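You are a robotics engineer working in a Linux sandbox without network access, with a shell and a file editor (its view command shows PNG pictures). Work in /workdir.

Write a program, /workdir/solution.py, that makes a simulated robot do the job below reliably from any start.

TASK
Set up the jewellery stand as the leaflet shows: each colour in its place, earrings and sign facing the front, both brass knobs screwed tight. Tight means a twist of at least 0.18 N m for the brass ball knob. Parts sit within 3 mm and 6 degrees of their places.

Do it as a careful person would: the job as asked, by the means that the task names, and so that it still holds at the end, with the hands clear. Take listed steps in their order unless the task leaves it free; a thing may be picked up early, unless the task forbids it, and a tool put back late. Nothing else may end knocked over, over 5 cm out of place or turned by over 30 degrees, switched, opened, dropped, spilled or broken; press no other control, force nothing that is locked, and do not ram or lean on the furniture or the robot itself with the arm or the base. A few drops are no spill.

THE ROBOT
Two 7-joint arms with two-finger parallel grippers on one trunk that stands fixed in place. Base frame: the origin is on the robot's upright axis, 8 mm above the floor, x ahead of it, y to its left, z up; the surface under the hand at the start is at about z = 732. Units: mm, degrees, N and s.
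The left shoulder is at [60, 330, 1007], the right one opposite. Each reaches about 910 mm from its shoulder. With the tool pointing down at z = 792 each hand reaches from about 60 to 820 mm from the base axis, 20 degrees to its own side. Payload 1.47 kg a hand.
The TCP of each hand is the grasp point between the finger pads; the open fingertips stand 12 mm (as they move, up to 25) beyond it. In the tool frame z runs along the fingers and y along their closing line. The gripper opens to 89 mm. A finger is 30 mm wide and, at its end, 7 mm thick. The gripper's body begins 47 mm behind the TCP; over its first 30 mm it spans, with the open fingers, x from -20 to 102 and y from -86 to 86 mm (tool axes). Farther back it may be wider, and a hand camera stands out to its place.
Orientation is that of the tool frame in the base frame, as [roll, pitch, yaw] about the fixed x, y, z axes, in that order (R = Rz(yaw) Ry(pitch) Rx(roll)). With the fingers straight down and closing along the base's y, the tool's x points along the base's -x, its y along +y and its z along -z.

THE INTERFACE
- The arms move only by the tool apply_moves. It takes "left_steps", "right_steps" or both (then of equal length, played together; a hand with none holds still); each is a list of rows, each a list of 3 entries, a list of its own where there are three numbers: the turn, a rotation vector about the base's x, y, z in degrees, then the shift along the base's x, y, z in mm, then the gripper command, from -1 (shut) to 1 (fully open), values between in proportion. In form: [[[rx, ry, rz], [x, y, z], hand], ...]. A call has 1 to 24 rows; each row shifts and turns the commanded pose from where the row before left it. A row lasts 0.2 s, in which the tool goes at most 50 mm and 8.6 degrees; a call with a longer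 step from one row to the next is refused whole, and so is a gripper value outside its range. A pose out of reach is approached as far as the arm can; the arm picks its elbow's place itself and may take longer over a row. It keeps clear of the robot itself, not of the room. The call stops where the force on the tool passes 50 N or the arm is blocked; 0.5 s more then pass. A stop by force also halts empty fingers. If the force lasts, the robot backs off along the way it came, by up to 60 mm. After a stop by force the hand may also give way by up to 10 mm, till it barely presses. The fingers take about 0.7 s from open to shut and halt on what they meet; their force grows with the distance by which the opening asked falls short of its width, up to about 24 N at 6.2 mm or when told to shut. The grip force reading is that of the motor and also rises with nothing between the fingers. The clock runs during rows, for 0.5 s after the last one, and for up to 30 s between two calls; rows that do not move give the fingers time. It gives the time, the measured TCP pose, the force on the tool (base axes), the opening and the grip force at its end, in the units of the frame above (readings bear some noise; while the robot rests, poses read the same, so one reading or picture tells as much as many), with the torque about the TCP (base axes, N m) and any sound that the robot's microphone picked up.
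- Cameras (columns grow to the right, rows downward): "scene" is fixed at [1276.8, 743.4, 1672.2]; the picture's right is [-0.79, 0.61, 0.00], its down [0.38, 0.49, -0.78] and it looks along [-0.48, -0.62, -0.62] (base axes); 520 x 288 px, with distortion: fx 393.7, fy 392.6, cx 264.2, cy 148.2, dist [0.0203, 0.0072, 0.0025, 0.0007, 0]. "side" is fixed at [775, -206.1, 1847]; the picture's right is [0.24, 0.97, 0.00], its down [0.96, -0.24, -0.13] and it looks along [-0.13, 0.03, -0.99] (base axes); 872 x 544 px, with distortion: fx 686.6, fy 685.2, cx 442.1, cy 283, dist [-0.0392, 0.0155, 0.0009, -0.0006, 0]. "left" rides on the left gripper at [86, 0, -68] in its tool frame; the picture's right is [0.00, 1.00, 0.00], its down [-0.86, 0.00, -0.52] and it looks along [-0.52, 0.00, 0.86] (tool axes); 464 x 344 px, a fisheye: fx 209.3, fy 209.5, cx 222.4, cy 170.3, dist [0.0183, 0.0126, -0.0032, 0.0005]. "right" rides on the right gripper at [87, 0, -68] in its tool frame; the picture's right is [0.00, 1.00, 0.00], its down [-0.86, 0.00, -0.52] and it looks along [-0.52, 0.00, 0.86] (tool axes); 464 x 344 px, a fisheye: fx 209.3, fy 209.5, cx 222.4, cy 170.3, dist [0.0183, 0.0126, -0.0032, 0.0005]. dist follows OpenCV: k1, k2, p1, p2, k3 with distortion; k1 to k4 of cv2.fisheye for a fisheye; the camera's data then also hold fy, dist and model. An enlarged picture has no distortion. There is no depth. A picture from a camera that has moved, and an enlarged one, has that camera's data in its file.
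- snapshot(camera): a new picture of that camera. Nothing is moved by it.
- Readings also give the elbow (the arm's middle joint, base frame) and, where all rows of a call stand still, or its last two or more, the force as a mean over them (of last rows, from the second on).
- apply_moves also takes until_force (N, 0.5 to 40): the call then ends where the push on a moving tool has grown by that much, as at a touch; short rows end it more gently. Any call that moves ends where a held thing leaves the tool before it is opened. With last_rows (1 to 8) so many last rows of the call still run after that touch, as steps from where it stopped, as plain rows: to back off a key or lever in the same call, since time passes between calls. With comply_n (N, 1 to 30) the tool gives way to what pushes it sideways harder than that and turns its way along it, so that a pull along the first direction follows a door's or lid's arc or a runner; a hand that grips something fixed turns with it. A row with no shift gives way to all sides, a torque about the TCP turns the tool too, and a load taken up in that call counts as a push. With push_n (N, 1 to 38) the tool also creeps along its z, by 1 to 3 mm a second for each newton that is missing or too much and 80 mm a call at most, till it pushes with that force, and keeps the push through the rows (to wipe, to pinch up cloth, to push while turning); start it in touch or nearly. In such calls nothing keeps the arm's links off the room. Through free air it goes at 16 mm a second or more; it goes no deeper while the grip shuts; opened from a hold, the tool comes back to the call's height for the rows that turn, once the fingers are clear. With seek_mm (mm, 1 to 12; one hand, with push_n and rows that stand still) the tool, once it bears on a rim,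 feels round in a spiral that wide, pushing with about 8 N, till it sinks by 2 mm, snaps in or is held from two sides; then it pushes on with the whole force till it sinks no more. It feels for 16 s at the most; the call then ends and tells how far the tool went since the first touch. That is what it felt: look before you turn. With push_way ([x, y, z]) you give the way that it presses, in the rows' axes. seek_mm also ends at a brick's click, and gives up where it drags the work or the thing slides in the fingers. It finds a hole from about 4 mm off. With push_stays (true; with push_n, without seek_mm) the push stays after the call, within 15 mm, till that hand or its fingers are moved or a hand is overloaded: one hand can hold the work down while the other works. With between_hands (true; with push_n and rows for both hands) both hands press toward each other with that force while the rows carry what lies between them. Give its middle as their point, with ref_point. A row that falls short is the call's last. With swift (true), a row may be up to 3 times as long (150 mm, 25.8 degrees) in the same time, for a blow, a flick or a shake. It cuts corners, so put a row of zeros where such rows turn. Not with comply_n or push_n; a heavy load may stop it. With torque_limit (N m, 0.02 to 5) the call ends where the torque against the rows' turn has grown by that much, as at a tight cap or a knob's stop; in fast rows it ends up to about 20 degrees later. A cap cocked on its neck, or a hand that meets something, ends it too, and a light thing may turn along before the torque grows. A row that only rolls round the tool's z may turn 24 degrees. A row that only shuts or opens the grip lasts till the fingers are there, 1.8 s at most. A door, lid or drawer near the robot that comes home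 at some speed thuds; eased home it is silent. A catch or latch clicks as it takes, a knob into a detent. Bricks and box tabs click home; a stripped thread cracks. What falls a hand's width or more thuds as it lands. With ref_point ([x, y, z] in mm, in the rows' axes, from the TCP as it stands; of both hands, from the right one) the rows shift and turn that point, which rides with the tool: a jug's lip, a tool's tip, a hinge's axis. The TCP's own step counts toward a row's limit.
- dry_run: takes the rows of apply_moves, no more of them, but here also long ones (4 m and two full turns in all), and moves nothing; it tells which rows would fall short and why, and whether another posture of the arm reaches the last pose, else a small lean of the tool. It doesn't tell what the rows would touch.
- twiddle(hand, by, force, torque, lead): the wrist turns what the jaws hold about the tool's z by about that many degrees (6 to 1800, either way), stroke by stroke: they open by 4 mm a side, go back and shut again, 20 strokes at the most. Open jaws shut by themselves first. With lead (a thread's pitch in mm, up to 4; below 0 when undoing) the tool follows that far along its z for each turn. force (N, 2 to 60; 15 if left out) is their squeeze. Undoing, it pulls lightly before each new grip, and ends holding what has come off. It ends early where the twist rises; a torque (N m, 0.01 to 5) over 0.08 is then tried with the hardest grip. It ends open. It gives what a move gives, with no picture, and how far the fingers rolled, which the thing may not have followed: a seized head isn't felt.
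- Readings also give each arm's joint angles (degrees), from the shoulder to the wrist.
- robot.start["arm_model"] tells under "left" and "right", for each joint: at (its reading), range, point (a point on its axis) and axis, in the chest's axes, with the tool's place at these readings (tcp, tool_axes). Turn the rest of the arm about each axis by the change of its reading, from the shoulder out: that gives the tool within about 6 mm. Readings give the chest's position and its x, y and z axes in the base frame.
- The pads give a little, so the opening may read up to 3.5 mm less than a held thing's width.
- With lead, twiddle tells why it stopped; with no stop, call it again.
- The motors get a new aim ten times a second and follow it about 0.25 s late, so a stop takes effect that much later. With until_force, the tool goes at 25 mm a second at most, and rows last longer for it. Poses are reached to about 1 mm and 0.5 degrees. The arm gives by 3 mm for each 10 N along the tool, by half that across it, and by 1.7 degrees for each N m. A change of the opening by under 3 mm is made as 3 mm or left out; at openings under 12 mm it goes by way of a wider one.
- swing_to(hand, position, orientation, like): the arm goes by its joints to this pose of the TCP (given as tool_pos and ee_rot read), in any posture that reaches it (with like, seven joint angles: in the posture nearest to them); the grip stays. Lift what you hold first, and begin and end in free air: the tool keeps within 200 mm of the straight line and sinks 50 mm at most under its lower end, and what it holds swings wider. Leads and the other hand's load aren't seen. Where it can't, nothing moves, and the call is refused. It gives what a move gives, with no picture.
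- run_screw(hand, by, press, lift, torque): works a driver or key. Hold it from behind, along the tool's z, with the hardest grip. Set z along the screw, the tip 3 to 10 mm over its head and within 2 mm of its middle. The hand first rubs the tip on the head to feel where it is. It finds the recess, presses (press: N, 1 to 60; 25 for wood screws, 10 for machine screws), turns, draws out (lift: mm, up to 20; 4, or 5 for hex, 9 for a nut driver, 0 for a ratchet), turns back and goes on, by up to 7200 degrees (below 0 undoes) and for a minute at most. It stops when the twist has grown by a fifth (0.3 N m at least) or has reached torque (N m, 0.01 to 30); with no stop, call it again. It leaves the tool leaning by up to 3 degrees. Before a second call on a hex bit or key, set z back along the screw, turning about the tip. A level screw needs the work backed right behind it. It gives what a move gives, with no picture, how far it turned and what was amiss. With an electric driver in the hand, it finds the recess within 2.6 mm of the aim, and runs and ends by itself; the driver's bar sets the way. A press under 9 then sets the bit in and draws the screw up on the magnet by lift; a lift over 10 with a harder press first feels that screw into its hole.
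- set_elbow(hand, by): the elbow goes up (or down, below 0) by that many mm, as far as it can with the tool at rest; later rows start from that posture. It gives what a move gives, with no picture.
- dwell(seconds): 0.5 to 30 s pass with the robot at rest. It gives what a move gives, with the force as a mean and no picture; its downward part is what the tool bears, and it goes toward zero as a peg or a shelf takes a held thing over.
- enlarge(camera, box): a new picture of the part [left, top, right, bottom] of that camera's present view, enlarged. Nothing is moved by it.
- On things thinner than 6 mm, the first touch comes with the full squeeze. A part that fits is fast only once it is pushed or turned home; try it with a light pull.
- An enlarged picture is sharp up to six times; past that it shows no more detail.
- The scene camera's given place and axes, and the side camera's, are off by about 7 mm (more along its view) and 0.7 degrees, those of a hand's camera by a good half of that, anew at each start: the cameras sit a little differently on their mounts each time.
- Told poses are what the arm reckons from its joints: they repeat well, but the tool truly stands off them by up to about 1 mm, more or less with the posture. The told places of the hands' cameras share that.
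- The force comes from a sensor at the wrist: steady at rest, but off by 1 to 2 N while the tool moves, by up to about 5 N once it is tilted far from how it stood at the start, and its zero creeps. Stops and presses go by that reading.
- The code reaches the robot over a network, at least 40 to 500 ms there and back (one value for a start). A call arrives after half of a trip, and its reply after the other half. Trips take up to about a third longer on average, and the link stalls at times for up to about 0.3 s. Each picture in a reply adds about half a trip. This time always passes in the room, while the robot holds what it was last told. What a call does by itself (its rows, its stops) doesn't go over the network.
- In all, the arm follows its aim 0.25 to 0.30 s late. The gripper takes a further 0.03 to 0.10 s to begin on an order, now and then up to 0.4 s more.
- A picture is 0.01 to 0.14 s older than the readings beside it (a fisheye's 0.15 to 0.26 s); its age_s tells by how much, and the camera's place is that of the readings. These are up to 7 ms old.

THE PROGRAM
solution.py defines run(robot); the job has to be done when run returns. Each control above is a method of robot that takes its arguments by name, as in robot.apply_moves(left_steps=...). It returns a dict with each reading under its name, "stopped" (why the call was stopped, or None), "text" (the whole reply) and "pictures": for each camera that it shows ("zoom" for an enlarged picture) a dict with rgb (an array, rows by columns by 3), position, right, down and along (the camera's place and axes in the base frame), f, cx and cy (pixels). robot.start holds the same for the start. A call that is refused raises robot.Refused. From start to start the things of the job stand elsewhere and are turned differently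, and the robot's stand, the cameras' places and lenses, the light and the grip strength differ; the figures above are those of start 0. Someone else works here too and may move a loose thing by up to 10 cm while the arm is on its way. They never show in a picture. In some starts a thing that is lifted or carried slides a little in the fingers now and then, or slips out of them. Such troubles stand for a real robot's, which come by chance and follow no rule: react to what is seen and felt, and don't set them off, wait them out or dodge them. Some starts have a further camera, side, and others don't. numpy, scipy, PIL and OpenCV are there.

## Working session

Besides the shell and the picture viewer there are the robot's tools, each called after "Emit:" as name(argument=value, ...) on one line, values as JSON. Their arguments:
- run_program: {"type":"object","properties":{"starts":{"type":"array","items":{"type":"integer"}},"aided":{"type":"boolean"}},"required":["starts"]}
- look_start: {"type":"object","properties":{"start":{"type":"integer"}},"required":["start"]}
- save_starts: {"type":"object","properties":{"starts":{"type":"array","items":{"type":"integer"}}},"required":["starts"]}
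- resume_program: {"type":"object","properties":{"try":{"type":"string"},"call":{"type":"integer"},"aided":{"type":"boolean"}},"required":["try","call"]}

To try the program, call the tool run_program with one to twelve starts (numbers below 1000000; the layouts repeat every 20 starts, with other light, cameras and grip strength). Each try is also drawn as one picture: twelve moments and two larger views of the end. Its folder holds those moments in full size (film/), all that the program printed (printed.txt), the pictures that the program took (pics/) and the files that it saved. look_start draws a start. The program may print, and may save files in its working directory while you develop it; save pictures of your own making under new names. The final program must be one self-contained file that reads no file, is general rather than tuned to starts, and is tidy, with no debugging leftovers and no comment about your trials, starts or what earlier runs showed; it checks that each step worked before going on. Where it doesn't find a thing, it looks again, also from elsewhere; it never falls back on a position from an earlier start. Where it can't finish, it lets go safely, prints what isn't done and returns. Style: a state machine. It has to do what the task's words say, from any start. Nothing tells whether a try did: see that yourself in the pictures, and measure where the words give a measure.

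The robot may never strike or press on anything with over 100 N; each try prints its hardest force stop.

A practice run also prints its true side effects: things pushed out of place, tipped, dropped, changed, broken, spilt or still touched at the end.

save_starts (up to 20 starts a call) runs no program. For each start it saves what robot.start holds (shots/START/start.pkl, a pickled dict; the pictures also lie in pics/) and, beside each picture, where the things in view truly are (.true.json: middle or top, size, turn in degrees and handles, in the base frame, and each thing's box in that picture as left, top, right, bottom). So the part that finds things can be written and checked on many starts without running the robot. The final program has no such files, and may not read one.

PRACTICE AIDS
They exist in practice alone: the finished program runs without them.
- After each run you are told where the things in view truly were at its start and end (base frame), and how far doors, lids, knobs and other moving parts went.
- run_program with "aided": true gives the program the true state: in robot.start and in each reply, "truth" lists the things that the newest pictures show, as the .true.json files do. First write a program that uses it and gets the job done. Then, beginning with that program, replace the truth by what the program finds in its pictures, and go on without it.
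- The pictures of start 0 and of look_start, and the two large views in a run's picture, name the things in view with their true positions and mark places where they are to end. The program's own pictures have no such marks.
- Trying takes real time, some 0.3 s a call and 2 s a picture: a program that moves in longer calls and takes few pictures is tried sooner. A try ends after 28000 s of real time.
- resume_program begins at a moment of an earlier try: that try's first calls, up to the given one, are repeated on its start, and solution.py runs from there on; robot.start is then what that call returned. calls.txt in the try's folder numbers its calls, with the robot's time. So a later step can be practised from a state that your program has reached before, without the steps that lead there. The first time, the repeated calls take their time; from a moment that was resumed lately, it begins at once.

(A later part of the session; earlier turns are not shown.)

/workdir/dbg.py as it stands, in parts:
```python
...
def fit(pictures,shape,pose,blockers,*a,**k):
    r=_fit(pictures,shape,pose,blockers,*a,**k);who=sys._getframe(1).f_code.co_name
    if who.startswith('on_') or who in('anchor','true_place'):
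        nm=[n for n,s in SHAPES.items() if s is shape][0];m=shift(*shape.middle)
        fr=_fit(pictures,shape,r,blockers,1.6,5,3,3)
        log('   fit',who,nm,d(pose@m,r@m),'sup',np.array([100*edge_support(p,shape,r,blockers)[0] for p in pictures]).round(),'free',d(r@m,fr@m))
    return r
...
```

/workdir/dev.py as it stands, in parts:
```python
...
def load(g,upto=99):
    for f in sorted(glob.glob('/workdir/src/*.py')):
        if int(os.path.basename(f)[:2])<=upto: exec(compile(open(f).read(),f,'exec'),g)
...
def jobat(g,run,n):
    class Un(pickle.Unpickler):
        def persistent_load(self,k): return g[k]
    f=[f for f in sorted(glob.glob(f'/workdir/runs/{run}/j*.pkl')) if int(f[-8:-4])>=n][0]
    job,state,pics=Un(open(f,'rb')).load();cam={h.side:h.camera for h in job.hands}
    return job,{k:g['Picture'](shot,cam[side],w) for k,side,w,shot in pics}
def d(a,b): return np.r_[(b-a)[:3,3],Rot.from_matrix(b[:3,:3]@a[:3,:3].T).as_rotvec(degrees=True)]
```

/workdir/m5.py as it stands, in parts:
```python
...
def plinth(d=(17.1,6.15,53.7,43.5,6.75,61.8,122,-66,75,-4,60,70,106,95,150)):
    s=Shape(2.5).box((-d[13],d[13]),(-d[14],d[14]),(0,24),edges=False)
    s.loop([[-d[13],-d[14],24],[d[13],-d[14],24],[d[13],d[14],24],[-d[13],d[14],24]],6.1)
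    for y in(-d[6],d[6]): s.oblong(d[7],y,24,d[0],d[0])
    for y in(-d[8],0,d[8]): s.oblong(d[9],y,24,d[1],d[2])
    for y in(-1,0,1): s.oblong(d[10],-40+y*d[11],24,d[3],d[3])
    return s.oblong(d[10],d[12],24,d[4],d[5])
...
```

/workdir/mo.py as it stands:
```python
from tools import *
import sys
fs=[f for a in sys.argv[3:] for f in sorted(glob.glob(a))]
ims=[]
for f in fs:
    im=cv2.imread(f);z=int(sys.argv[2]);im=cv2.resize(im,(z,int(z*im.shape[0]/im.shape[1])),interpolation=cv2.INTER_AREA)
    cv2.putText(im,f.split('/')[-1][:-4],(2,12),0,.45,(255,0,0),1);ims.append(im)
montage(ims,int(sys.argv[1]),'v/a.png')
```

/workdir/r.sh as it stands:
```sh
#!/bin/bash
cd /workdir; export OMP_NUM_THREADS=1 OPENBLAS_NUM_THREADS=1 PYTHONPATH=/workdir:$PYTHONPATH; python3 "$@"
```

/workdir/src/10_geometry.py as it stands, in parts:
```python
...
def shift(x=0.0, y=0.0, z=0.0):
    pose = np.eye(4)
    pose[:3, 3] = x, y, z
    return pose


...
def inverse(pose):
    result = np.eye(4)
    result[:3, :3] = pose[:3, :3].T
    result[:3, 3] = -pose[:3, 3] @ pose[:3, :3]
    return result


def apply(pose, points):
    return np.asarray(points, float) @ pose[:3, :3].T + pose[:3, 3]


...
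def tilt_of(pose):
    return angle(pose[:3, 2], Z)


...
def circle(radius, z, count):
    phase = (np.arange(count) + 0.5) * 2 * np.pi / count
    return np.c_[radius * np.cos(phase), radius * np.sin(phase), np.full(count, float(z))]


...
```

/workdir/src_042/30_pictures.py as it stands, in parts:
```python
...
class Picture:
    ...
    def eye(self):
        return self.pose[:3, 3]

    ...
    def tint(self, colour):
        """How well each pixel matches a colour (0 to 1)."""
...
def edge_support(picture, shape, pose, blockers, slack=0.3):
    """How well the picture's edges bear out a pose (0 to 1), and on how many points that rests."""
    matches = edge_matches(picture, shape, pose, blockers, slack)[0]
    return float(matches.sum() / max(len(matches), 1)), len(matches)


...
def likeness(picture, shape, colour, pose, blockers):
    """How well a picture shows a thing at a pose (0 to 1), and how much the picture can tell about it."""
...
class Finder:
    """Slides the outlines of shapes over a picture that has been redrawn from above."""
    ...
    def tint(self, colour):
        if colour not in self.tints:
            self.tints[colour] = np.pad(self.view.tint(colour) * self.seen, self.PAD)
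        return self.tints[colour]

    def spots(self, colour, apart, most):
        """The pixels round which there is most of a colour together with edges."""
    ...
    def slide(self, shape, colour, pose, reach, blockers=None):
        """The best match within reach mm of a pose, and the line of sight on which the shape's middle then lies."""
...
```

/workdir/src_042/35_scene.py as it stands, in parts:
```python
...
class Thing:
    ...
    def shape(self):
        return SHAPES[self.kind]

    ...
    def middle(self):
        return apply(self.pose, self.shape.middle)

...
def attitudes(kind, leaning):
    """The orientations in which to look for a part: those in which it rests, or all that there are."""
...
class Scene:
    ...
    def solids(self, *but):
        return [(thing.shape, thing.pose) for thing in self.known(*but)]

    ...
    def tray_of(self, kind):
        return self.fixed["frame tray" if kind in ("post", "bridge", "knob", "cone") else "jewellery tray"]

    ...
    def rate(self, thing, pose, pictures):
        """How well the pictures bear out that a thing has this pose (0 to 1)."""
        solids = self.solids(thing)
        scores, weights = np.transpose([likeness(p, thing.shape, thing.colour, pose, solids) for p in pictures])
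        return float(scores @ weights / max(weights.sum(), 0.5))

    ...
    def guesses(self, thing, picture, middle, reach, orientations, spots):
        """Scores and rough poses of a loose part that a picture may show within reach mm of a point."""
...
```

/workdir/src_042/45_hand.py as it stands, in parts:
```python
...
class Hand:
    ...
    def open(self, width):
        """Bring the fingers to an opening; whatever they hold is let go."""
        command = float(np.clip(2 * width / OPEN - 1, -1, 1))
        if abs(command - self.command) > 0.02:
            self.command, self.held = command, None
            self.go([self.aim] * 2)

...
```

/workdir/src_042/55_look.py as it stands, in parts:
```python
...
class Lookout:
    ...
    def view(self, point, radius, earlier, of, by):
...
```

View /workdir/v/a.png

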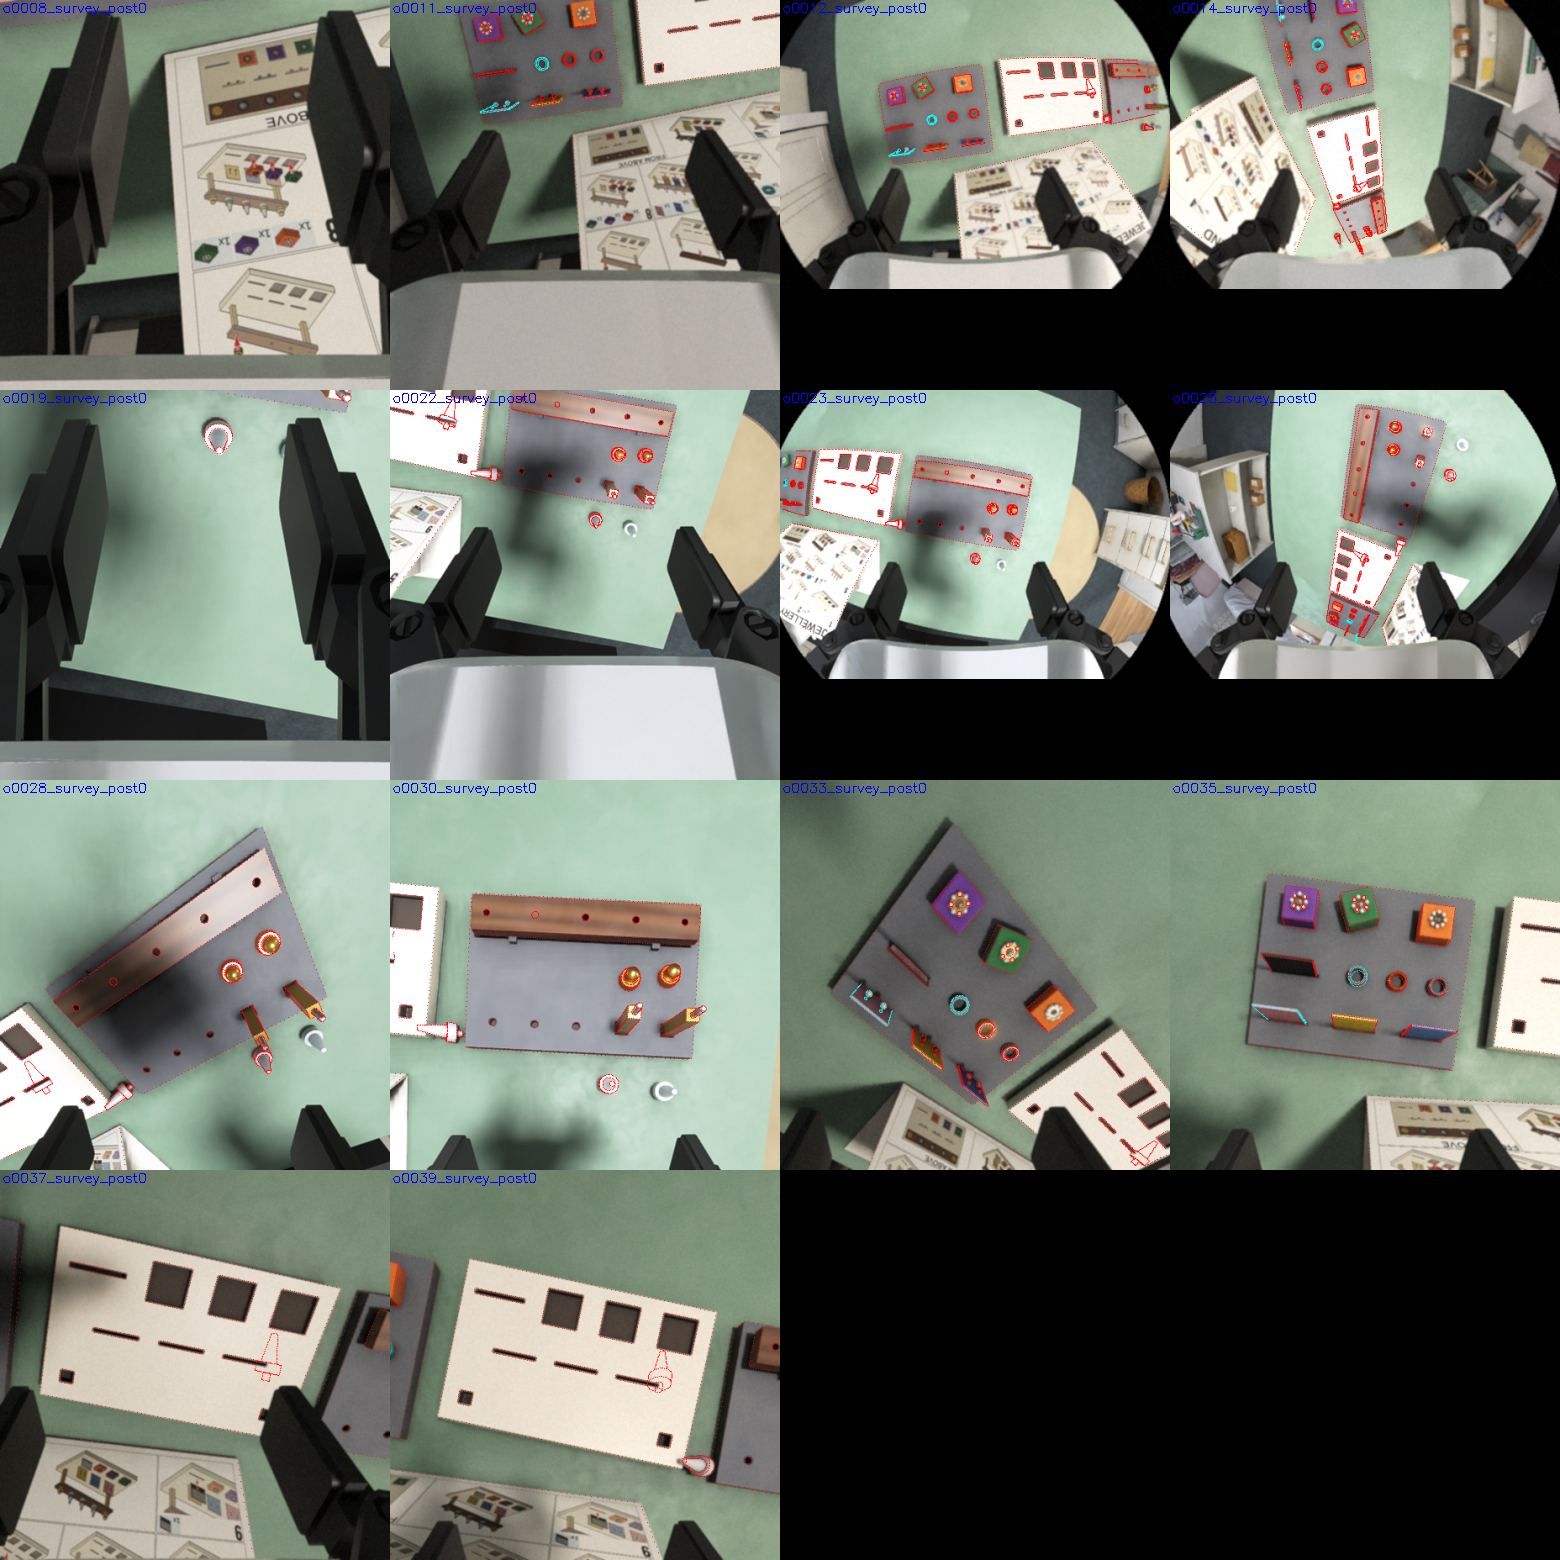

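```bash
cd /workdir && sed -n '/locate_cone/,$p' runs/042_start76/log.txt | cut -c1-170 | head -8; cat > m33.py <<'E'
from dev import *
load(globals())
job,pics=jobat(globals(),'042_start76',44);sc=job.scene
cones=[t for t in sc.parts if t.kind=='cone']
for t in cones: print(t.middle,tilt_of(t.pose))
t=max(cones,key=lambda t:t.middle[0]);P=[pics[28],pics[30]];true=shift(524,-408,sc.table)
print('ghost',sc.rate(t,t.pose,P),[likeness(p,t.shape,t.colour,t.pose,sc.solids(t)) for p in P]);t.pose=None
true=fit(P,t.shape,true,sc.solids(t),4,.7,1);print(true[:3,3],sc.rate(t,true,P),[edge_support(p,t.shape,true,sc.solids(t),.4) for p in P])
tray=sc.tray_of('cone');ims=[]
for p in P:
    for s,g in sc.guesses(t,p,tray.middle,250,attitudes('cone',False),70): print('%.2f'%s,apply(g,t.shape.middle),'%.0f'%tilt_of(g))
    f=Finder(p,np.array([*tray.middle[:2],sc.table+16]),280,1.0,sc.solids(t,*sc.boards));print('true',f.slide(t.shape,'grey',true,18)[0],p.camera.gains)
    im=np.uint8(np.clip(f.view.rgb[:,:,::-1],0,255)).copy()
    for px in f.spots('grey',23,70): cv2.circle(im,tuple(map(int,px)),2,(0,0,255))
    ims.append(np.hstack([im,cv2.cvtColor(np.uint8(255*f.view.tint('grey')*f.seen),cv2.COLOR_GRAY2BGR)]))
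cv2.imwrite('v/a.png',np.vstack(ims))
E
./r.sh m33.py
```

```text
441 locate_cone2 SETBACK the grey cone is nowhere to be seen
441 recover_cone2 0s
507 locate_cone2 SETBACK the grey cone is nowhere to be seen
507 recover_cone2 0s
585 locate_cone2 SETBACK the grey cone is nowhere to be seen
585 recover_cone2 0s
651 locate_cone2 SETBACK the grey cone is nowhere to be seen
651 recover_cone2 0s
[ 529.57 -335.67  767.  ] 0.868113869523138
[ 585.04 -113.19  760.76] 57.60237045763916
[681.61 -45.53 774.98] 106.44623049235355
ghost 0.408308599505136 [(0.41087794411071454, np.float64(0.9542862310513147)), (0.0838692083882589, np.float64(0.007557313467668061))]
[ 524.55 -408.75  741.41] 0.3971463327502645 [(0.7546990914752867, 165), (0.7929874483663694, 168)]
0.58 [681.08 -44.76 774.78] 106
0.57 [719.89 -45.71 774.78] 106
0.56 [ 750.18 -100.6   774.78] 106
0.52 [686.76 -46.65 774.78] 106
0.52 [675.41 -51.38 774.78] 106
0.52 [705.69 -54.22 774.78] 106
0.51 [718.94 -80.72 774.78] 106
0.51 [729.35 -80.72 774.78] 106
true 0.5553479194641113 [0.92 1.   1.01]
0.77 [ 524.76 -409.55  766.95] 0
0.50 [ 739.58 -103.89  774.78] 106
0.49 [ 724.44 -102.94  774.78] 106
0.48 [736.74 -81.17 774.78] 106
0.48 [735.8  -95.37 774.78] 106
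0.45 [610.87 -98.21 774.78] 106
0.45 [750.94 -83.06 774.78] 106
0.44 [623.17 -94.42 774.78] 106
true 0.7759702205657959 [0.92 1.   1.01]
```

View /workdir/v/a.png

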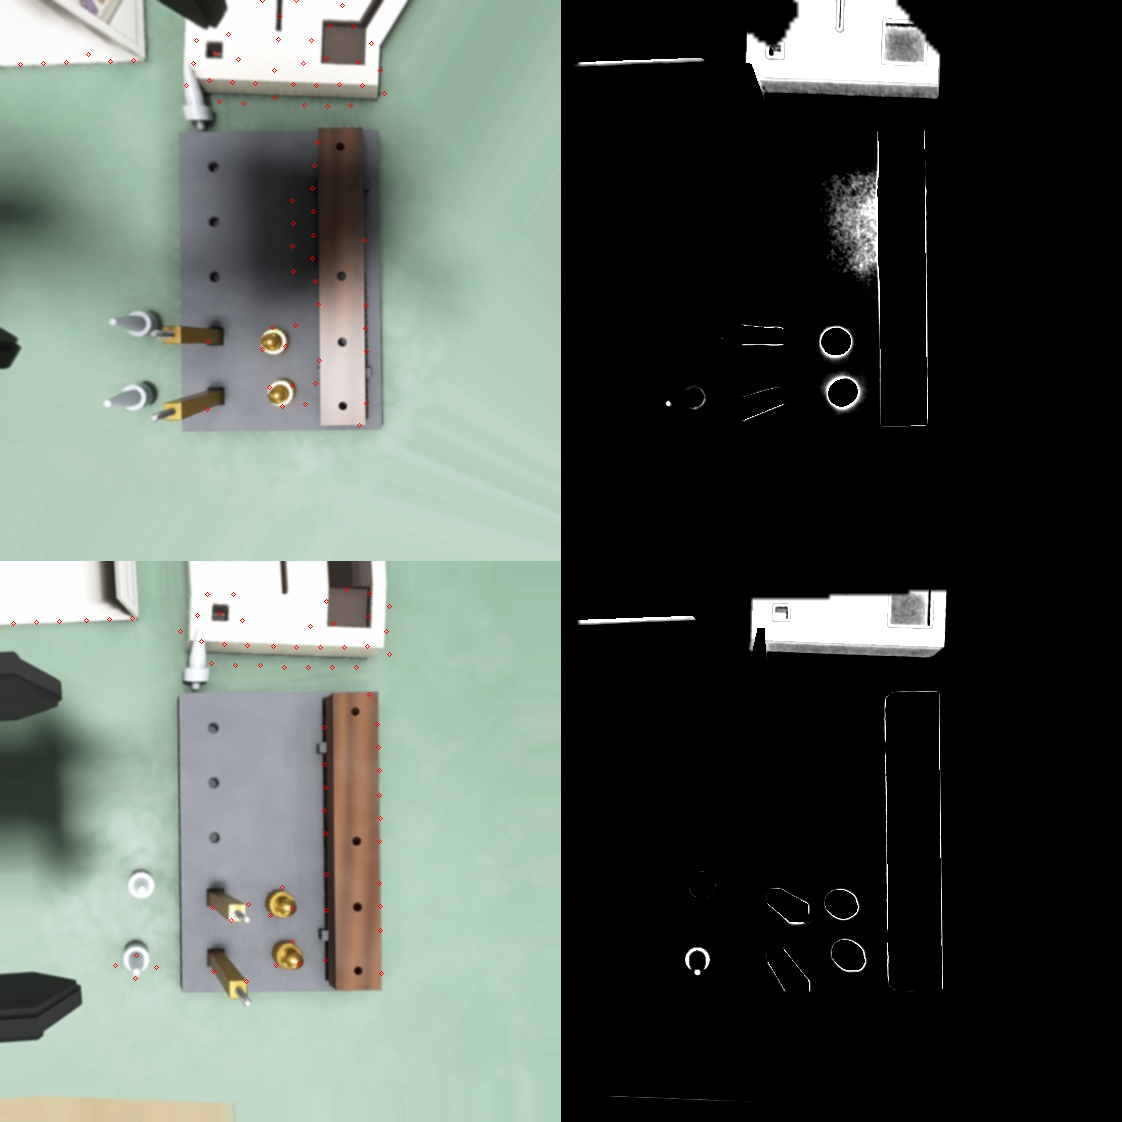

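```bash
cd /workdir && head -1 runs/042_start77/log.txt; grep -E "verify_(cone|ring)|find_in grey" runs/042_start77/log.txt | cut -c1-100| head -12; sed -n '/verify_sign/,$p' runs/042_start77/log.txt | cut -c1-170 | head -50; ls runs/042_start77/*inspect*
```

```text
44 survey_post0 735.8294986459996 [714.7  21.4 747.8] [ 3.1 -1.8 -0.7 -0.5 -0.4 -0.4  0.1 -0.3 -0.5] [-0.6  1.3 -4.6 -0.4  0.1 -0.1 -0.1  0.3  0.5] 93s
   fit find_in grey cone 0.82 [ 0.2  0.4 -0.1 -0.1 -0.   0. ]
339 verify_cone2 True [ 1.   1.4 -0.1] [-0.1  0.  30.1] lean 1.2 [('pink', 1), ('blue', 1), ('yell',
   fit find_in grey cone 0.83 [ 0.6  0.1  0.3 -0.1  0.  -0. ]
359 verify_cone1 True [1.2 0.7 0.3] [-0.1  0.1 15. ] lean 1.5 [('pink', 1), ('blue', 1), ('yell', 1)
   fit find_in grey cone 0.87 [ 0.2 -0.1  0.1 -0.3 -0.   0. ]
378 verify_cone0 True [1.  0.7 0.1] [-0.3  0.  15. ] lean 1.2 [('pink', 1), ('blue', 1), ('yell', 1)
420 verify_ring0 True [1.8 0.6 0.1] [-0.2  0.5 15. ] lean 6.0 [('pink', 1), ('blue', 1), ('yell', 1)
443 verify_ring2 True [0.3 0.6 0.5] [  0.    0.3 -30. ] lean 6.0 [('pink', 1), ('blue', 1), ('yell',
462 verify_ring1 True [1.  0.4 0.3] [  0.1  -0.1 -45. ] lean 6.0 [('pink', 1), ('blue', 1), ('yell',
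   fit find_in grey cone 0.53 [ 0.7  1.5  1.  -0.1  0.6 -0. ]
   fit find_in grey cone 0.43 [ 1.4  0.7  0.5  0.  -0.1 -0. ]
   fit find_in grey cone 0.45 [ 1.7  0.6  0.4 -0.  -0.2 -0. ]
677 verify_sign0 True [-0.3 -0.9 -0.5] [-0.1  1.6 -0.1] lean 0.5 [('pink', 6), ('blue', 6), ('yell', 6)] 0s
   fit find_in gold post 0.30 [-0.1  0.3  0.  -0.3 -0.1  0.5]
   fit find_in gold post 0.29 [-0.8 -1.5  0.   0.1  0.7 -1.6]
   fit find_in walnut bridge 0.82 [ 0.9  1.6  0.7 -0.2  0.2  0.2]
   fit find_in gold knob 0.59 [-0.2  0.1  0.1  0.  -0.5  0. ]
   fit find_in gold knob 0.63 [ 0.1 -0.6  0.1  0.5 -0.2 -0. ]
   fit find_in grey cone 0.53 [ 0.7  1.5  1.  -0.1  0.6 -0. ]
   fit find_in grey cone 0.43 [ 1.4  0.7  0.5  0.  -0.1 -0. ]
   fit find_in grey cone 0.45 [ 1.7  0.6  0.4 -0.  -0.2 -0. ]
   fit find_in gold ring 0.65 [ 1.3  1.   0.5 -0.   0.1  0. ]
   fit find_in red ring 0.61 [1.5 0.7 0.8 0.7 0.8 0. ]
   fit find_in teal ring 0.65 [0.1 0.3 0.5 0.8 0.3 0. ]
   fit find_in pink card 0.63 [ 0.2 -0.3 -0.2  1.1 -5.5 -0.2]
   fit find_in blue card 0.76 [-0.1 -0.1 -0.5  1.4 -5.2 -0.1]
   fit find_in yellow card 0.73 [ 0.1  0.3 -0.3  1.3 -5.6 -0.2]
   fit find_in green pad 0.81 [0.3 0.2 0.9 1.5 0.4 0. ]
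   fit find_in purple pad 0.74 [-0.1 -0.1  0.6  1.1  0.  -0. ]
   fit find_in orange pad 0.87 [0.3 0.3 0.5 0.8 0.4 0. ]
   fit find_in black sign 0.75 [ 1.4 -1.1 -0.4 -1.1 -1.  -0.1]
682 inspect_sign0 6s
689 locate_post0 gold post [ 673.1 -111.7  798.7] tilt 0 [ 0.7 -1.2  0.9] 2s
693 locate_card0 pink card [725.9 -52.5 779. ] tilt 6 [ 2.2 -0.9  0.9] 2s
704 nudge_card0 left lean 35 from -5.6 balance -0.2 w 40.4 5s
   fit find_in pink card 0.85 [-0.9  0.7  0.3  0.4  1.8 -0. ]
705 verify_card0 True [0.2 0.4 0.2] [ 0.7  1.7 -0. ] lean 1.1 [('pink', 1), ('blue', 6), ('yell', 6)] 0s
710 locate_card1 blue card [711.7  20.7 779. ] tilt 6 [ 1.1 -1.5  1.3] 2s
718 nudge_card1 left lean 28 from -6.1 balance -0.4 w 39.6 1s
   fit find_in blue card 0.85 [-0.5  1.  -1.   0.8  0.5 -0.1]
719 verify_card1 True [-0.1  0.6 -1. ] [ 0.8  0.3 -0.1] lean 0.1 [('pink', 1), ('blue', 0), ('yell', 6)] 0s
724 locate_card2 yellow card [697.   95.3 779. ] tilt 6 [-0.3 -0.   0.6] 2s
732 nudge_card2 left lean 7 from -6.5 balance 0.1 w 40.4 1s
   fit find_in yellow card 0.92 [-0.2  0.7 -0.5  0.   1.2  0. ]
733 verify_card2 True [ 0.6  0.6 -0.6] [0.3 1.1 0. ] lean 1.2 [('pink', 1), ('blue', 0), ('yell', 1)] 1s
738 locate_sign0 black sign [754.8 135.7 772.8] tilt 1 [ 1.7 -1.1  0.9] 2s
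   fit find_in gold post 0.00 [ 0.1  0.2  0.   0.  -0.  -0. ]
   fit find_in gold post 0.01 [ 0.  0.  0. -0.  0. -0.]
   fit find_in walnut bridge 0.81 [1.4 1.2 0.4 0.1 0.1 0.1]
   fit find_in gold knob 0.64 [ 0.3  0.2  0.3 -0.2 -0.1  0. ]
   fit find_in gold knob 0.68 [ 0.6 -0.3 -0.1  0.1 -0.1 -0. ]
   fit find_in grey cone 0.49 [ 1.   1.8  0.5  0.3  0.6 -0. ]
   fit find_in grey cone 0.42 [ 1.9  0.8  0.5 -0.1  0.1  0. ]
   fit find_in grey cone 0.46 [-0.5  2.   0.5  0.9  2.7 -0. ]
   fit find_in gold ring 0.48 [ 0.3 -0.1  1.2  0.9 -1.1 -0. ]
   fit find_in red ring 0.51 [-0.4 -0.2  0.3  0.  -0.3  0. ]
   fit find_in teal ring 0.67 [ 0.5  0.5 -0.2  0.4  1.  -0. ]
   fit find_in pink card 0.49 [ 0.9  0.2 -0.3 -0.1  1.   0.1]
   fit find_in blue card 0.64 [ 0.4  0.1 -0.1  0.1  0.4 -0.1]
   fit find_in yellow card 0.65 [ 0.2  0.5 -0.2  0.2  1.5 -0.1]
   fit find_in green pad 0.83 [0.5 0.2 0.  1.1 0.8 0.1]
   fit find_in purple pad 0.87 [-0.4  0.3  0.1  0.5  1.3  0.2]
runs/042_start77/o0680_inspect_sign0.png
runs/042_start77/o0682_inspect_sign0.png
runs/042_start77/o0740_inspect_sign0.png
runs/042_start77/o0742_inspect_sign0.png
runs/042_start77/o0788_inspect_sign0.png
runs/042_start77/o0790_inspect_sign0.png
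runs/042_start77/o0854_inspect_sign0.png
runs/042_start77/o0856_inspect_sign0.png
```

```bash
cd /workdir && sed -n '/^742/,$p' runs/042_start77/log.txt | grep -v "find_in" | cut -c1-170 | head -50;  python3 mo.py 4 390 "runs/042_start77/o*inspect*" "runs/042_start77/o08[56]*locate*"
```

```text
742 inspect_sign0 6s
746 locate_post1 gold post [626.7 129.2 798.6] tilt 0 [ 0.1 -0.2  0.4] 1s
752 locate_post0 gold post [ 673.  -111.5  798.7] tilt 0 [0.3 0.1 0. ] 2s
756 locate_card0 pink card [730.  -51.8 781.7] tilt 1 [ 3.4 -0.7  2.6] 2s
756 plan_card0 left cost 4.9 GRASP goal lean 25/25 tilt 0 18 18 0s
765 grasp_card0 2.3 24.9 [0.4 0.2 0.2] 0s
   regrip False [ 0.1  0.6  0.1 -0.4 -0.1  0.2] sup 0.86
   press [  0.9  -0.1 -11.8] [0.2 0.5 5.6]
770 seat_card0 RELEASE [ 1.   0.2  3.5 -0.1 -0.3  0.1] [0.2 0.5 5.6] 0s
773 verify_card0 True [ 0.8  0.6 -0.5] [ 0.6  0.4 -0.7] lean 1.0 [('pink', 1), ('blue', 0), ('yell', 1)] 0s
778 locate_card1 blue card [714.8  21.3 778.8] tilt 0 [ 1.2 -1.4  1.4] 2s
782 locate_card2 yellow card [700.5  95.1 778.7] tilt 2 [-0.3 -1.1  0.5] 2s
786 locate_sign0 black sign [754.3 136.6 772.8] tilt 0 [-0.4  2.   0. ] 2s
790 inspect_sign0 5s
794 locate_post1 gold post [626.7 129.6 798.6] tilt 0 [0.2 0.3 0.9] 1s
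800 locate_post0 gold post [ 673.3 -111.9  798.7] tilt 0 [ 0.4 -0.   0. ] 2s
804 locate_card0 pink card [729.  -52.4 778.7] tilt 1 [ 0.8 -1.8  0.5] 2s
822 nudge_card0 left lean 35 from 2.5 balance -1.4 w 39.6 6s
823 verify_card0 False [-2.9 -0.1 -0.5] [ 0.6 -4.8 -0. ] lean -5.5 [('pink', 6), ('blue', 0), ('yell', 1)] 0s
830 nudge_card0 left lean 35 from -5.8 balance -0.5 w 39.6 4s
831 verify_card0 False [-3.4  0.6 -0.4] [ 0.7 -5.1  0.2] lean -6.0 [('pink', 6), ('blue', 0), ('yell', 1)] 0s
838 nudge_card0 left lean 35 from -6.4 balance 1.5 w 39.6 4s
839 verify_card0 True [ 0.2  1.4 -1.9] [0.5 0.8 0.4] lean 0.7 [('pink', 1), ('blue', 0), ('yell', 1)] 0s
844 locate_card1 blue card [715.   21.2 778.8] tilt 1 [-0.1 -1.5  0.7] 2s
848 locate_card2 yellow card [700.6  95.1 778.6] tilt 2 [-1.  -2.5 -0. ] 2s
852 locate_sign0 black sign [754.3 136.7 772.7] tilt 2 [-1.1 -2.  -0. ] 2s
856 inspect_sign0 6s
860 locate_post1 gold post [627.9 129.4 798.4] tilt 1 [-1.4 -3.   0.8] 1s
883 locate_post0 gold post [ 672.  -119.   798.4] tilt 1 [-2.8  1.5 -0. ] 28s
915 locate_knob0 gold knob [ 674.1 -119.3  863.1] tilt 0 [ 0.  -0.1  4.6] 41s
1009 locate_cone0 SETBACK the grey cone is nowhere to be seen
1009 recover_cone0 0s
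1097 locate_cone0 SETBACK the grey cone is nowhere to be seen
1097 recover_cone0 0s
1122 locate_cone0 grey cone [ 892.4 -364.3  745.8] tilt 105  50s
1122 plan_cone0 SETBACK no grip takes the grey cone to its place for now
1122 recover_cone0 0s
1126 locate_cone0 grey cone [ 893.  -378.6  742.3] tilt 106 [-30.6   4.5  -2.9] 4s
1126 plan_cone0 SETBACK no grip takes the grey cone to its place for now
1126 recover_cone0 0s
1211 locate_cone0 SETBACK the grey cone is nowhere to be seen
1211 recover_cone0 0s
1248 locate_cone0 grey cone [ 874.1 -364.   744.2] tilt 101  68s
1248 plan_cone0 SETBACK no grip takes the grey cone to its place for now
1248 recover_cone0 0s
1343 locate_cone0 SETBACK the grey cone is nowhere to be seen
1343 recover_cone0 0s
1430 locate_cone0 SETBACK the grey cone is nowhere to be seen
1430 recover_cone0 0s
1471 locate_cone0 grey cone [ 868.7 -386.1  747. ] tilt 107  85s
```

View /workdir/v/a.png

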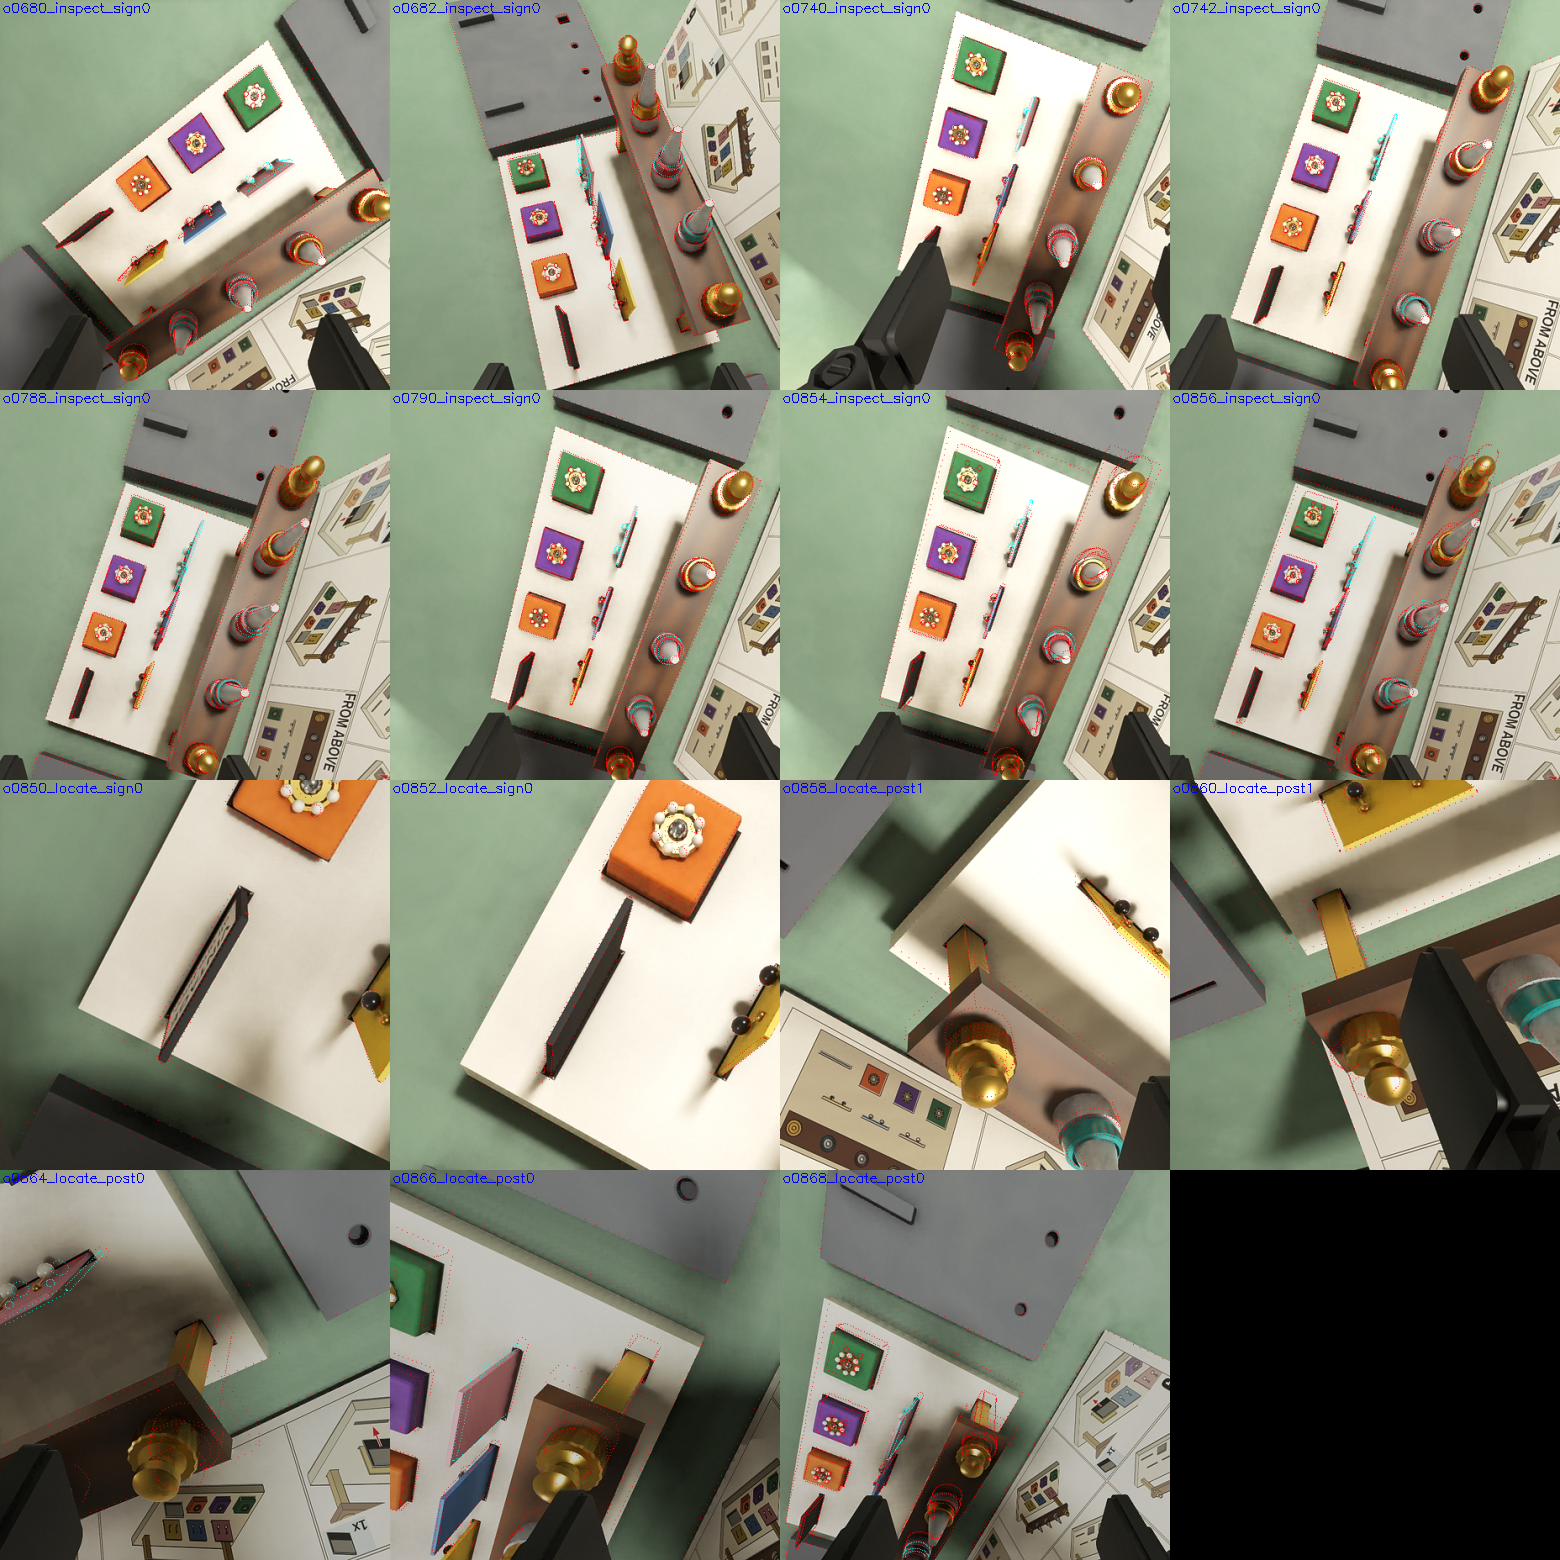

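```bash
cd /workdir && cat > m34.py <<'E'
from dev import *
load(globals())
class Un(pickle.Unpickler):
    def persistent_load(self,k): return globals()[k]
for run in sys.argv[1:]:
    first=last=None;print(run)
    for f in sorted(glob.glob(f'runs/{run}/j*.pkl')):
        job=Un(open(f,'rb')).load()[0];P=job.scene.plinth.pose
        if first is None: first=last=P
        if np.abs(d(last,P)[[0,1,5]]).max()>0.01: print(' ',f[-8:-4],job.last,d(np.eye(4),inverse(first)@P)[[0,1,2,5]],job.hand.side[0])
        last=P
E
./r.sh m34.py 042_start77 042_start71
```

```text
042_start77
  0058 align_post1 [0.31 0.53 0.89 0.12] r
  0077 align_post0 [-0.09  0.96  0.23  0.06] r
  0165 align_bridge0 [0.24 0.93 0.33 0.06] r
  0185 align_knob1 [0.57 1.15 0.67 0.11] r
  0194 align_knob1 [0.47 0.96 0.66 0.14] r
  0253 align_knob0 [-0.1   0.78 -0.26  0.13] r
  0334 align_cone2 [0.55 1.04 0.55 0.12] r
  0354 align_cone1 [0.09 0.71 0.36 0.1 ] r
  0373 align_cone0 [0.07 0.8  0.11 0.1 ] r
  0396 align_ring0 [ 0.2   0.28 -0.67 -0.02] l
  0415 align_ring0 [-0.06  1.02 -0.    0.1 ] r
  0438 align_ring2 [ 0.05  0.38 -0.67 -0.03] l
  0457 align_ring1 [ 0.31  0.55 -0.95 -0.08] l
  0477 align_card0 [ 0.09  0.72 -0.44 -0.18] l
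  0497 align_card1 [ 0.15  0.62 -0.06 -0.09] l
  0517 align_card2 [-0.29  0.84 -0.16 -0.14] l
  0634 align_pad1 [ 1.18  0.34 -0.47 -0.07] l
  0653 align_pad2 [ 0.46  0.31 -0.41 -0.05] l
  0672 align_sign0 [ 0.3   0.2  -0.23  0.04] l
  0682 choose_sign0 [-0.33  0.34 -0.84 -0.08] l
  0704 nudge_card0 [ 0.25  0.63 -0.4  -0.13] l
  0718 nudge_card1 [ 0.13  0.32 -0.1  -0.04] l
  0732 nudge_card2 [-0.08  0.8  -0.35 -0.05] l
  0742 choose_sign0 [-0.63  0.62 -0.36 -0.08] l
  0768 align_card0 [-0.18  0.33 -0.44  0.06] l
  0790 choose_sign0 [-0.83  0.61 -0.86 -0.09] l
  0822 nudge_card0 [-0.52  0.99  0.32 -0.08] l
  0830 nudge_card0 [ 0.01  0.89 -0.92 -0.17] l
  0838 nudge_card0 [ 0.47  0.91 -0.69 -0.11] l
  0856 choose_sign0 [-0.13 -0.86 -0.84  0.32] l
042_start71
  0059 align_post0 [ 0.23 -0.34  0.29  0.11] r
  0078 align_post1 [ 0.22 -0.24 -0.4  -0.12] r
  0097 align_bridge0 [ 0.35 -0.09 -0.4  -0.13] r
  0116 align_knob0 [ 0.13 -1.2   0.1  -0.01] r
  0216 align_knob1 [ 0.06 -0.31 -0.25 -0.24] r
  0317 align_cone0 [ 0.13 -0.27  0.25 -0.11] r
  0371 align_cone1 [ 0.14 -0.29  0.21 -0.07] r
  0408 align_cone2 [ 0.13 -0.18  0.1  -0.12] r
  0429 align_ring2 [-0.39  0.29  0.62 -0.31] r
  0453 align_ring1 [-1.31 -0.2  -0.11 -0.08] l
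  0472 align_ring0 [-1.06 -0.14 -0.44 -0.2 ] l
  0493 align_card2 [-0.29 -0.47  0.07 -0.03] l
  0512 align_card2 [ 3.32 -1.13 -0.   -1.48] r
  0534 align_card1 [ 3.5  -1.9  -0.21 -1.42] r
  0555 align_card0 [ 2.83 -1.55 -0.07 -1.41] l
  0574 align_pad2 [ 3.   -1.39 -0.36 -1.59] l
  0605 align_pad1 [ 3.02 -1.27  0.41 -1.38] l
  0624 align_pad0 [ 2.69 -1.85 -0.52 -1.4 ] l
  0718 align_sign0 [ 3.   -1.08 -0.27 -1.36] l
  0732 choose_sign0 [ 2.85 -1.06 -0.14 -1.51] l
  0755 nudge_card2 [ 2.82 -1.42  0.33 -1.61] r
  0769 nudge_card1 [ 2.91 -1.38 -0.03 -1.52] r
  0783 nudge_card0 [ 3.24 -1.34 -0.02 -1.48] r
  0798 nudge_sign0 [ 3.5  -1.34 -0.11 -1.39] r
  0804 choose_sign0 [ 3.04 -0.96 -0.24 -1.53] r
```

```bash
cd /workdir && sed -n '/locate_card2/,/verify_card1/p' runs/042_start71/log.txt | cut -c1-170 | head -24; sed -n '/locate_sign0/,/verify_sign0/p' runs/042_start71/log.txt | cut -c1-170 | head -40;  python3 mo.py 4 390 "runs/042_start71/o049*" "runs/042_start71/o05[01]*"
```

```text
482 locate_card2 yellow card [691.4 204.7 766.7] tilt 0 [-0.4  0.8  0. ] 2s
482 plan_card2 left cost 2.1 GRASP [ 554.9 -202.2  740.7] lean 13/13 tilt 0 18 18 5s
489 grasp_card2 2.5 24.4 [ 0.1 -0.2 -0.2] 0s
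   regrip False [ 0.6 -0.1  0.4 -0.1 -0.1  0.3] sup 0.91
   press [  0.8  -0.1 -15.6] [-1.   1.3  6.6]
495 seat_card2 RELEASE [ 1.  -0.2 -0.2 -0.  -0.1  0. ] [-1.   1.3  6.6] 0s
503 locate_card2 yellow card [ 546.3 -199.7  772.3] tilt 5 [-2.2  0.1 -0.1] 2s
503 plan_card2 right cost 1.7 GRASP goal lean 9/7 tilt 0 18 18 2s
509 grasp_card2 2.5 24.6 [0.2 0.4 0. ] 0s
   regrip False [-0.1 -0.3 -0.3 -0.1  0.2 -0.4] sup 0.84
   press [  0.1  -0.2 -15. ] [0.3 1.2 5.2]
514 seat_card2 RELEASE [-0.5  0.   0.1 -0.   0.1  0.1] [0.3 1.2 5.2] 0s
   fit find_in yellow card 0.83 [-0.5 -0.5 -0.7  1.8  5.8  0.1]
517 verify_card2 True [-3.   0.6 -0.5] [ 0.1 -6.1  0.1] lean -6.0 [('pink', 0), ('blue', 0), ('yell', 6)] 1s
523 locate_card1 blue card [669.  119.1 766.7] tilt 1 [1.5 0.2 0. ] 3s
523 plan_card1 right cost 3.5 GRASP goal lean 13/13 tilt 0 18 18 1s
530 grasp_card1 2.5 24.5 [0.5 0.4 0.2] 0s
   regrip False [ 0.4  0.2  0.1 -0.   0.1 -0.1] sup 0.77
   press [  0.8   0.7 -15.4] [-0.6  0.2  6.1]
536 seat_card1 RELEASE [ 0.6  0.5  0.3 -0.2 -0.   0.1] [-0.6  0.2  6.1] 0s
   fit find_in blue card 0.92 [ 0.7 -0.6  0.  -2.3 -5.8  0.1]
539 verify_card1 True [ 2.6  0.2 -0.5] [0.4 6.2 0.1] lean 6.0 [('pink', 0), ('blue', 6), ('yell', 6)] 0s
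740 locate_card2 yellow card [ 613.8 -186.4  772.2] tilt 6 [1.  0.4 0.7] 2s
755 nudge_card2 right lean 0 from 6.2 balance 0.4 w 40.0 3s
634 locate_sign0 black sign [770.8 271.7 760.7] tilt 0 [0.2 1.2 0. ] 2s
634 plan_sign0 left cost 14.7 GRASP goal lean 13/13 tilt 0 19 19 0s
640 grasp_sign0 2.8 24.4 [ 0.1 -0.2 -0.2] 0s
   call 641 apply_moves stopped in row 10 (left hand): the held thing left the tool; the commanded pose is now the measured one ['heard: thud']
641 carry_sign0 SETBACK the black sign has slipped out of the fingers
641 recover_sign0 0s
650 locate_sign0 black sign [747.  148.4 747.4] tilt 90 [ 21.8 -43.6  -0.7] 5s
650 plan_sign0 left cost 36.6 GRASP [770.5 271.9 734.7] lean 37/53 tilt 0 74 74 0s
657 grasp_sign0 58.0 27.6 [-0.4 -0.6 -0.4] 0s
   regrip True [-0.  -1.   0.6  2.9  0.9  2.8] sup 0.87
661 align_sign0 0s
   regrip True [ 2.7  0.   3.2 -0.8 10.   0.4] sup 0.95
664 align_sign0 0s
   regrip False [ 1.1 -0.1  0.4 -0.2  1.5  0.6] sup 0.94
   press [ 1.3 -0.6 -3.8] [-0.3 -1.4  5.8]
   press [ 1.  -0.7 -0.5] [-0.1 -1.3  5.8]
673 seat_sign0 CARRY [ 0.6 -0.1 33.1  1.6 -0.7  0.5] [-0.4 -0.5 -0.4] 0s
   regrip False [ 0.3  0.   0.4  0.4  0.1 -0.1] sup 0.93
   press [ 1.9 -1.2 -5.4] [-0.4 -1.   6. ]
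   press [ 0.2 -0.1 -0.2] [-0.3 -0.8  5.5]
680 seat_sign0 RELEASE [ 1.6 -0.7  9.5  1.  -1.1 -0.2] [-0.3 -0.8  5.5] 0s
687 locate_sign0 black sign [774.6 270.5 747.9] tilt 89 [28.6 -7.7 12.6] 4s
687 plan_sign0 left cost 44.3 GRASP [771.3 272.4 734.7] lean 36/53 tilt 0 74 74 0s
694 grasp_sign0 58.0 27.7 [-0.5 -0.2 -0.4] 0s
   regrip False [-0.  -0.1  0.9 -0.  -0.1  0.2] sup 0.80
   press [  0.4  -0.2 -15.9] [-1.3 -0.6  4.8]
700 seat_sign0 RELEASE [ 0.6 -0.6 -0.1 -0.5 -0.9 -0. ] [-1.3 -0.6  4.8] 0s
708 locate_sign0 black sign [768.7 272.5 760.6] tilt 4 [-1.1 -0.3  0. ] 2s
708 plan_sign0 left cost 5.8 GRASP goal lean 4/0 tilt 0 74 74 0s
714 grasp_sign0 58.0 27.9 [-0.3 -0.4 -0.5] 0s
   regrip False [ 0.2 -0.6 -0.3  0.3  1.2  0.2] sup 0.78
   press [ 2.  -0.8 -7. ] [0.7 0.9 6.8]
   press [ -0.6   1.2 -10.6] [-5.4  1.7  1.2]
722 seat_sign0 RELEASE [ 0.5 -0.2  1.5 -0.3 -1.4 -0.1] [-5.4  1.7  1.2] 0s
   fit find_in black sign 0.68 [ 2.5 -0.2 -0.2  0.2  1.  -0.1]
725 verify_sign0 True [-2.9 -0.6 -0.2] [ 0.1 -1.  -0.1] lean -4.0 [('pink', 6), ('blue', 6), ('yell', 6)] 0s
789 locate_sign0 black sign [ 550.6 -198.4  766.7] tilt 4 [-2.6  0.3  0.3] 2s
798 nudge_sign0 right lean 0 from -3.2 balance 0.4 w 40.0 1s
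   fit find_in black sign 0.86 [ 0.2  1.2  0.7  0.4 -2.3  0.2]
799 verify_sign0 True [ 1.1 -0.7  0.7] [-1.1  2.   0.2] lean 2.5 [('pink', 1), ('blue', 1), ('yell', 1)] 0s
```

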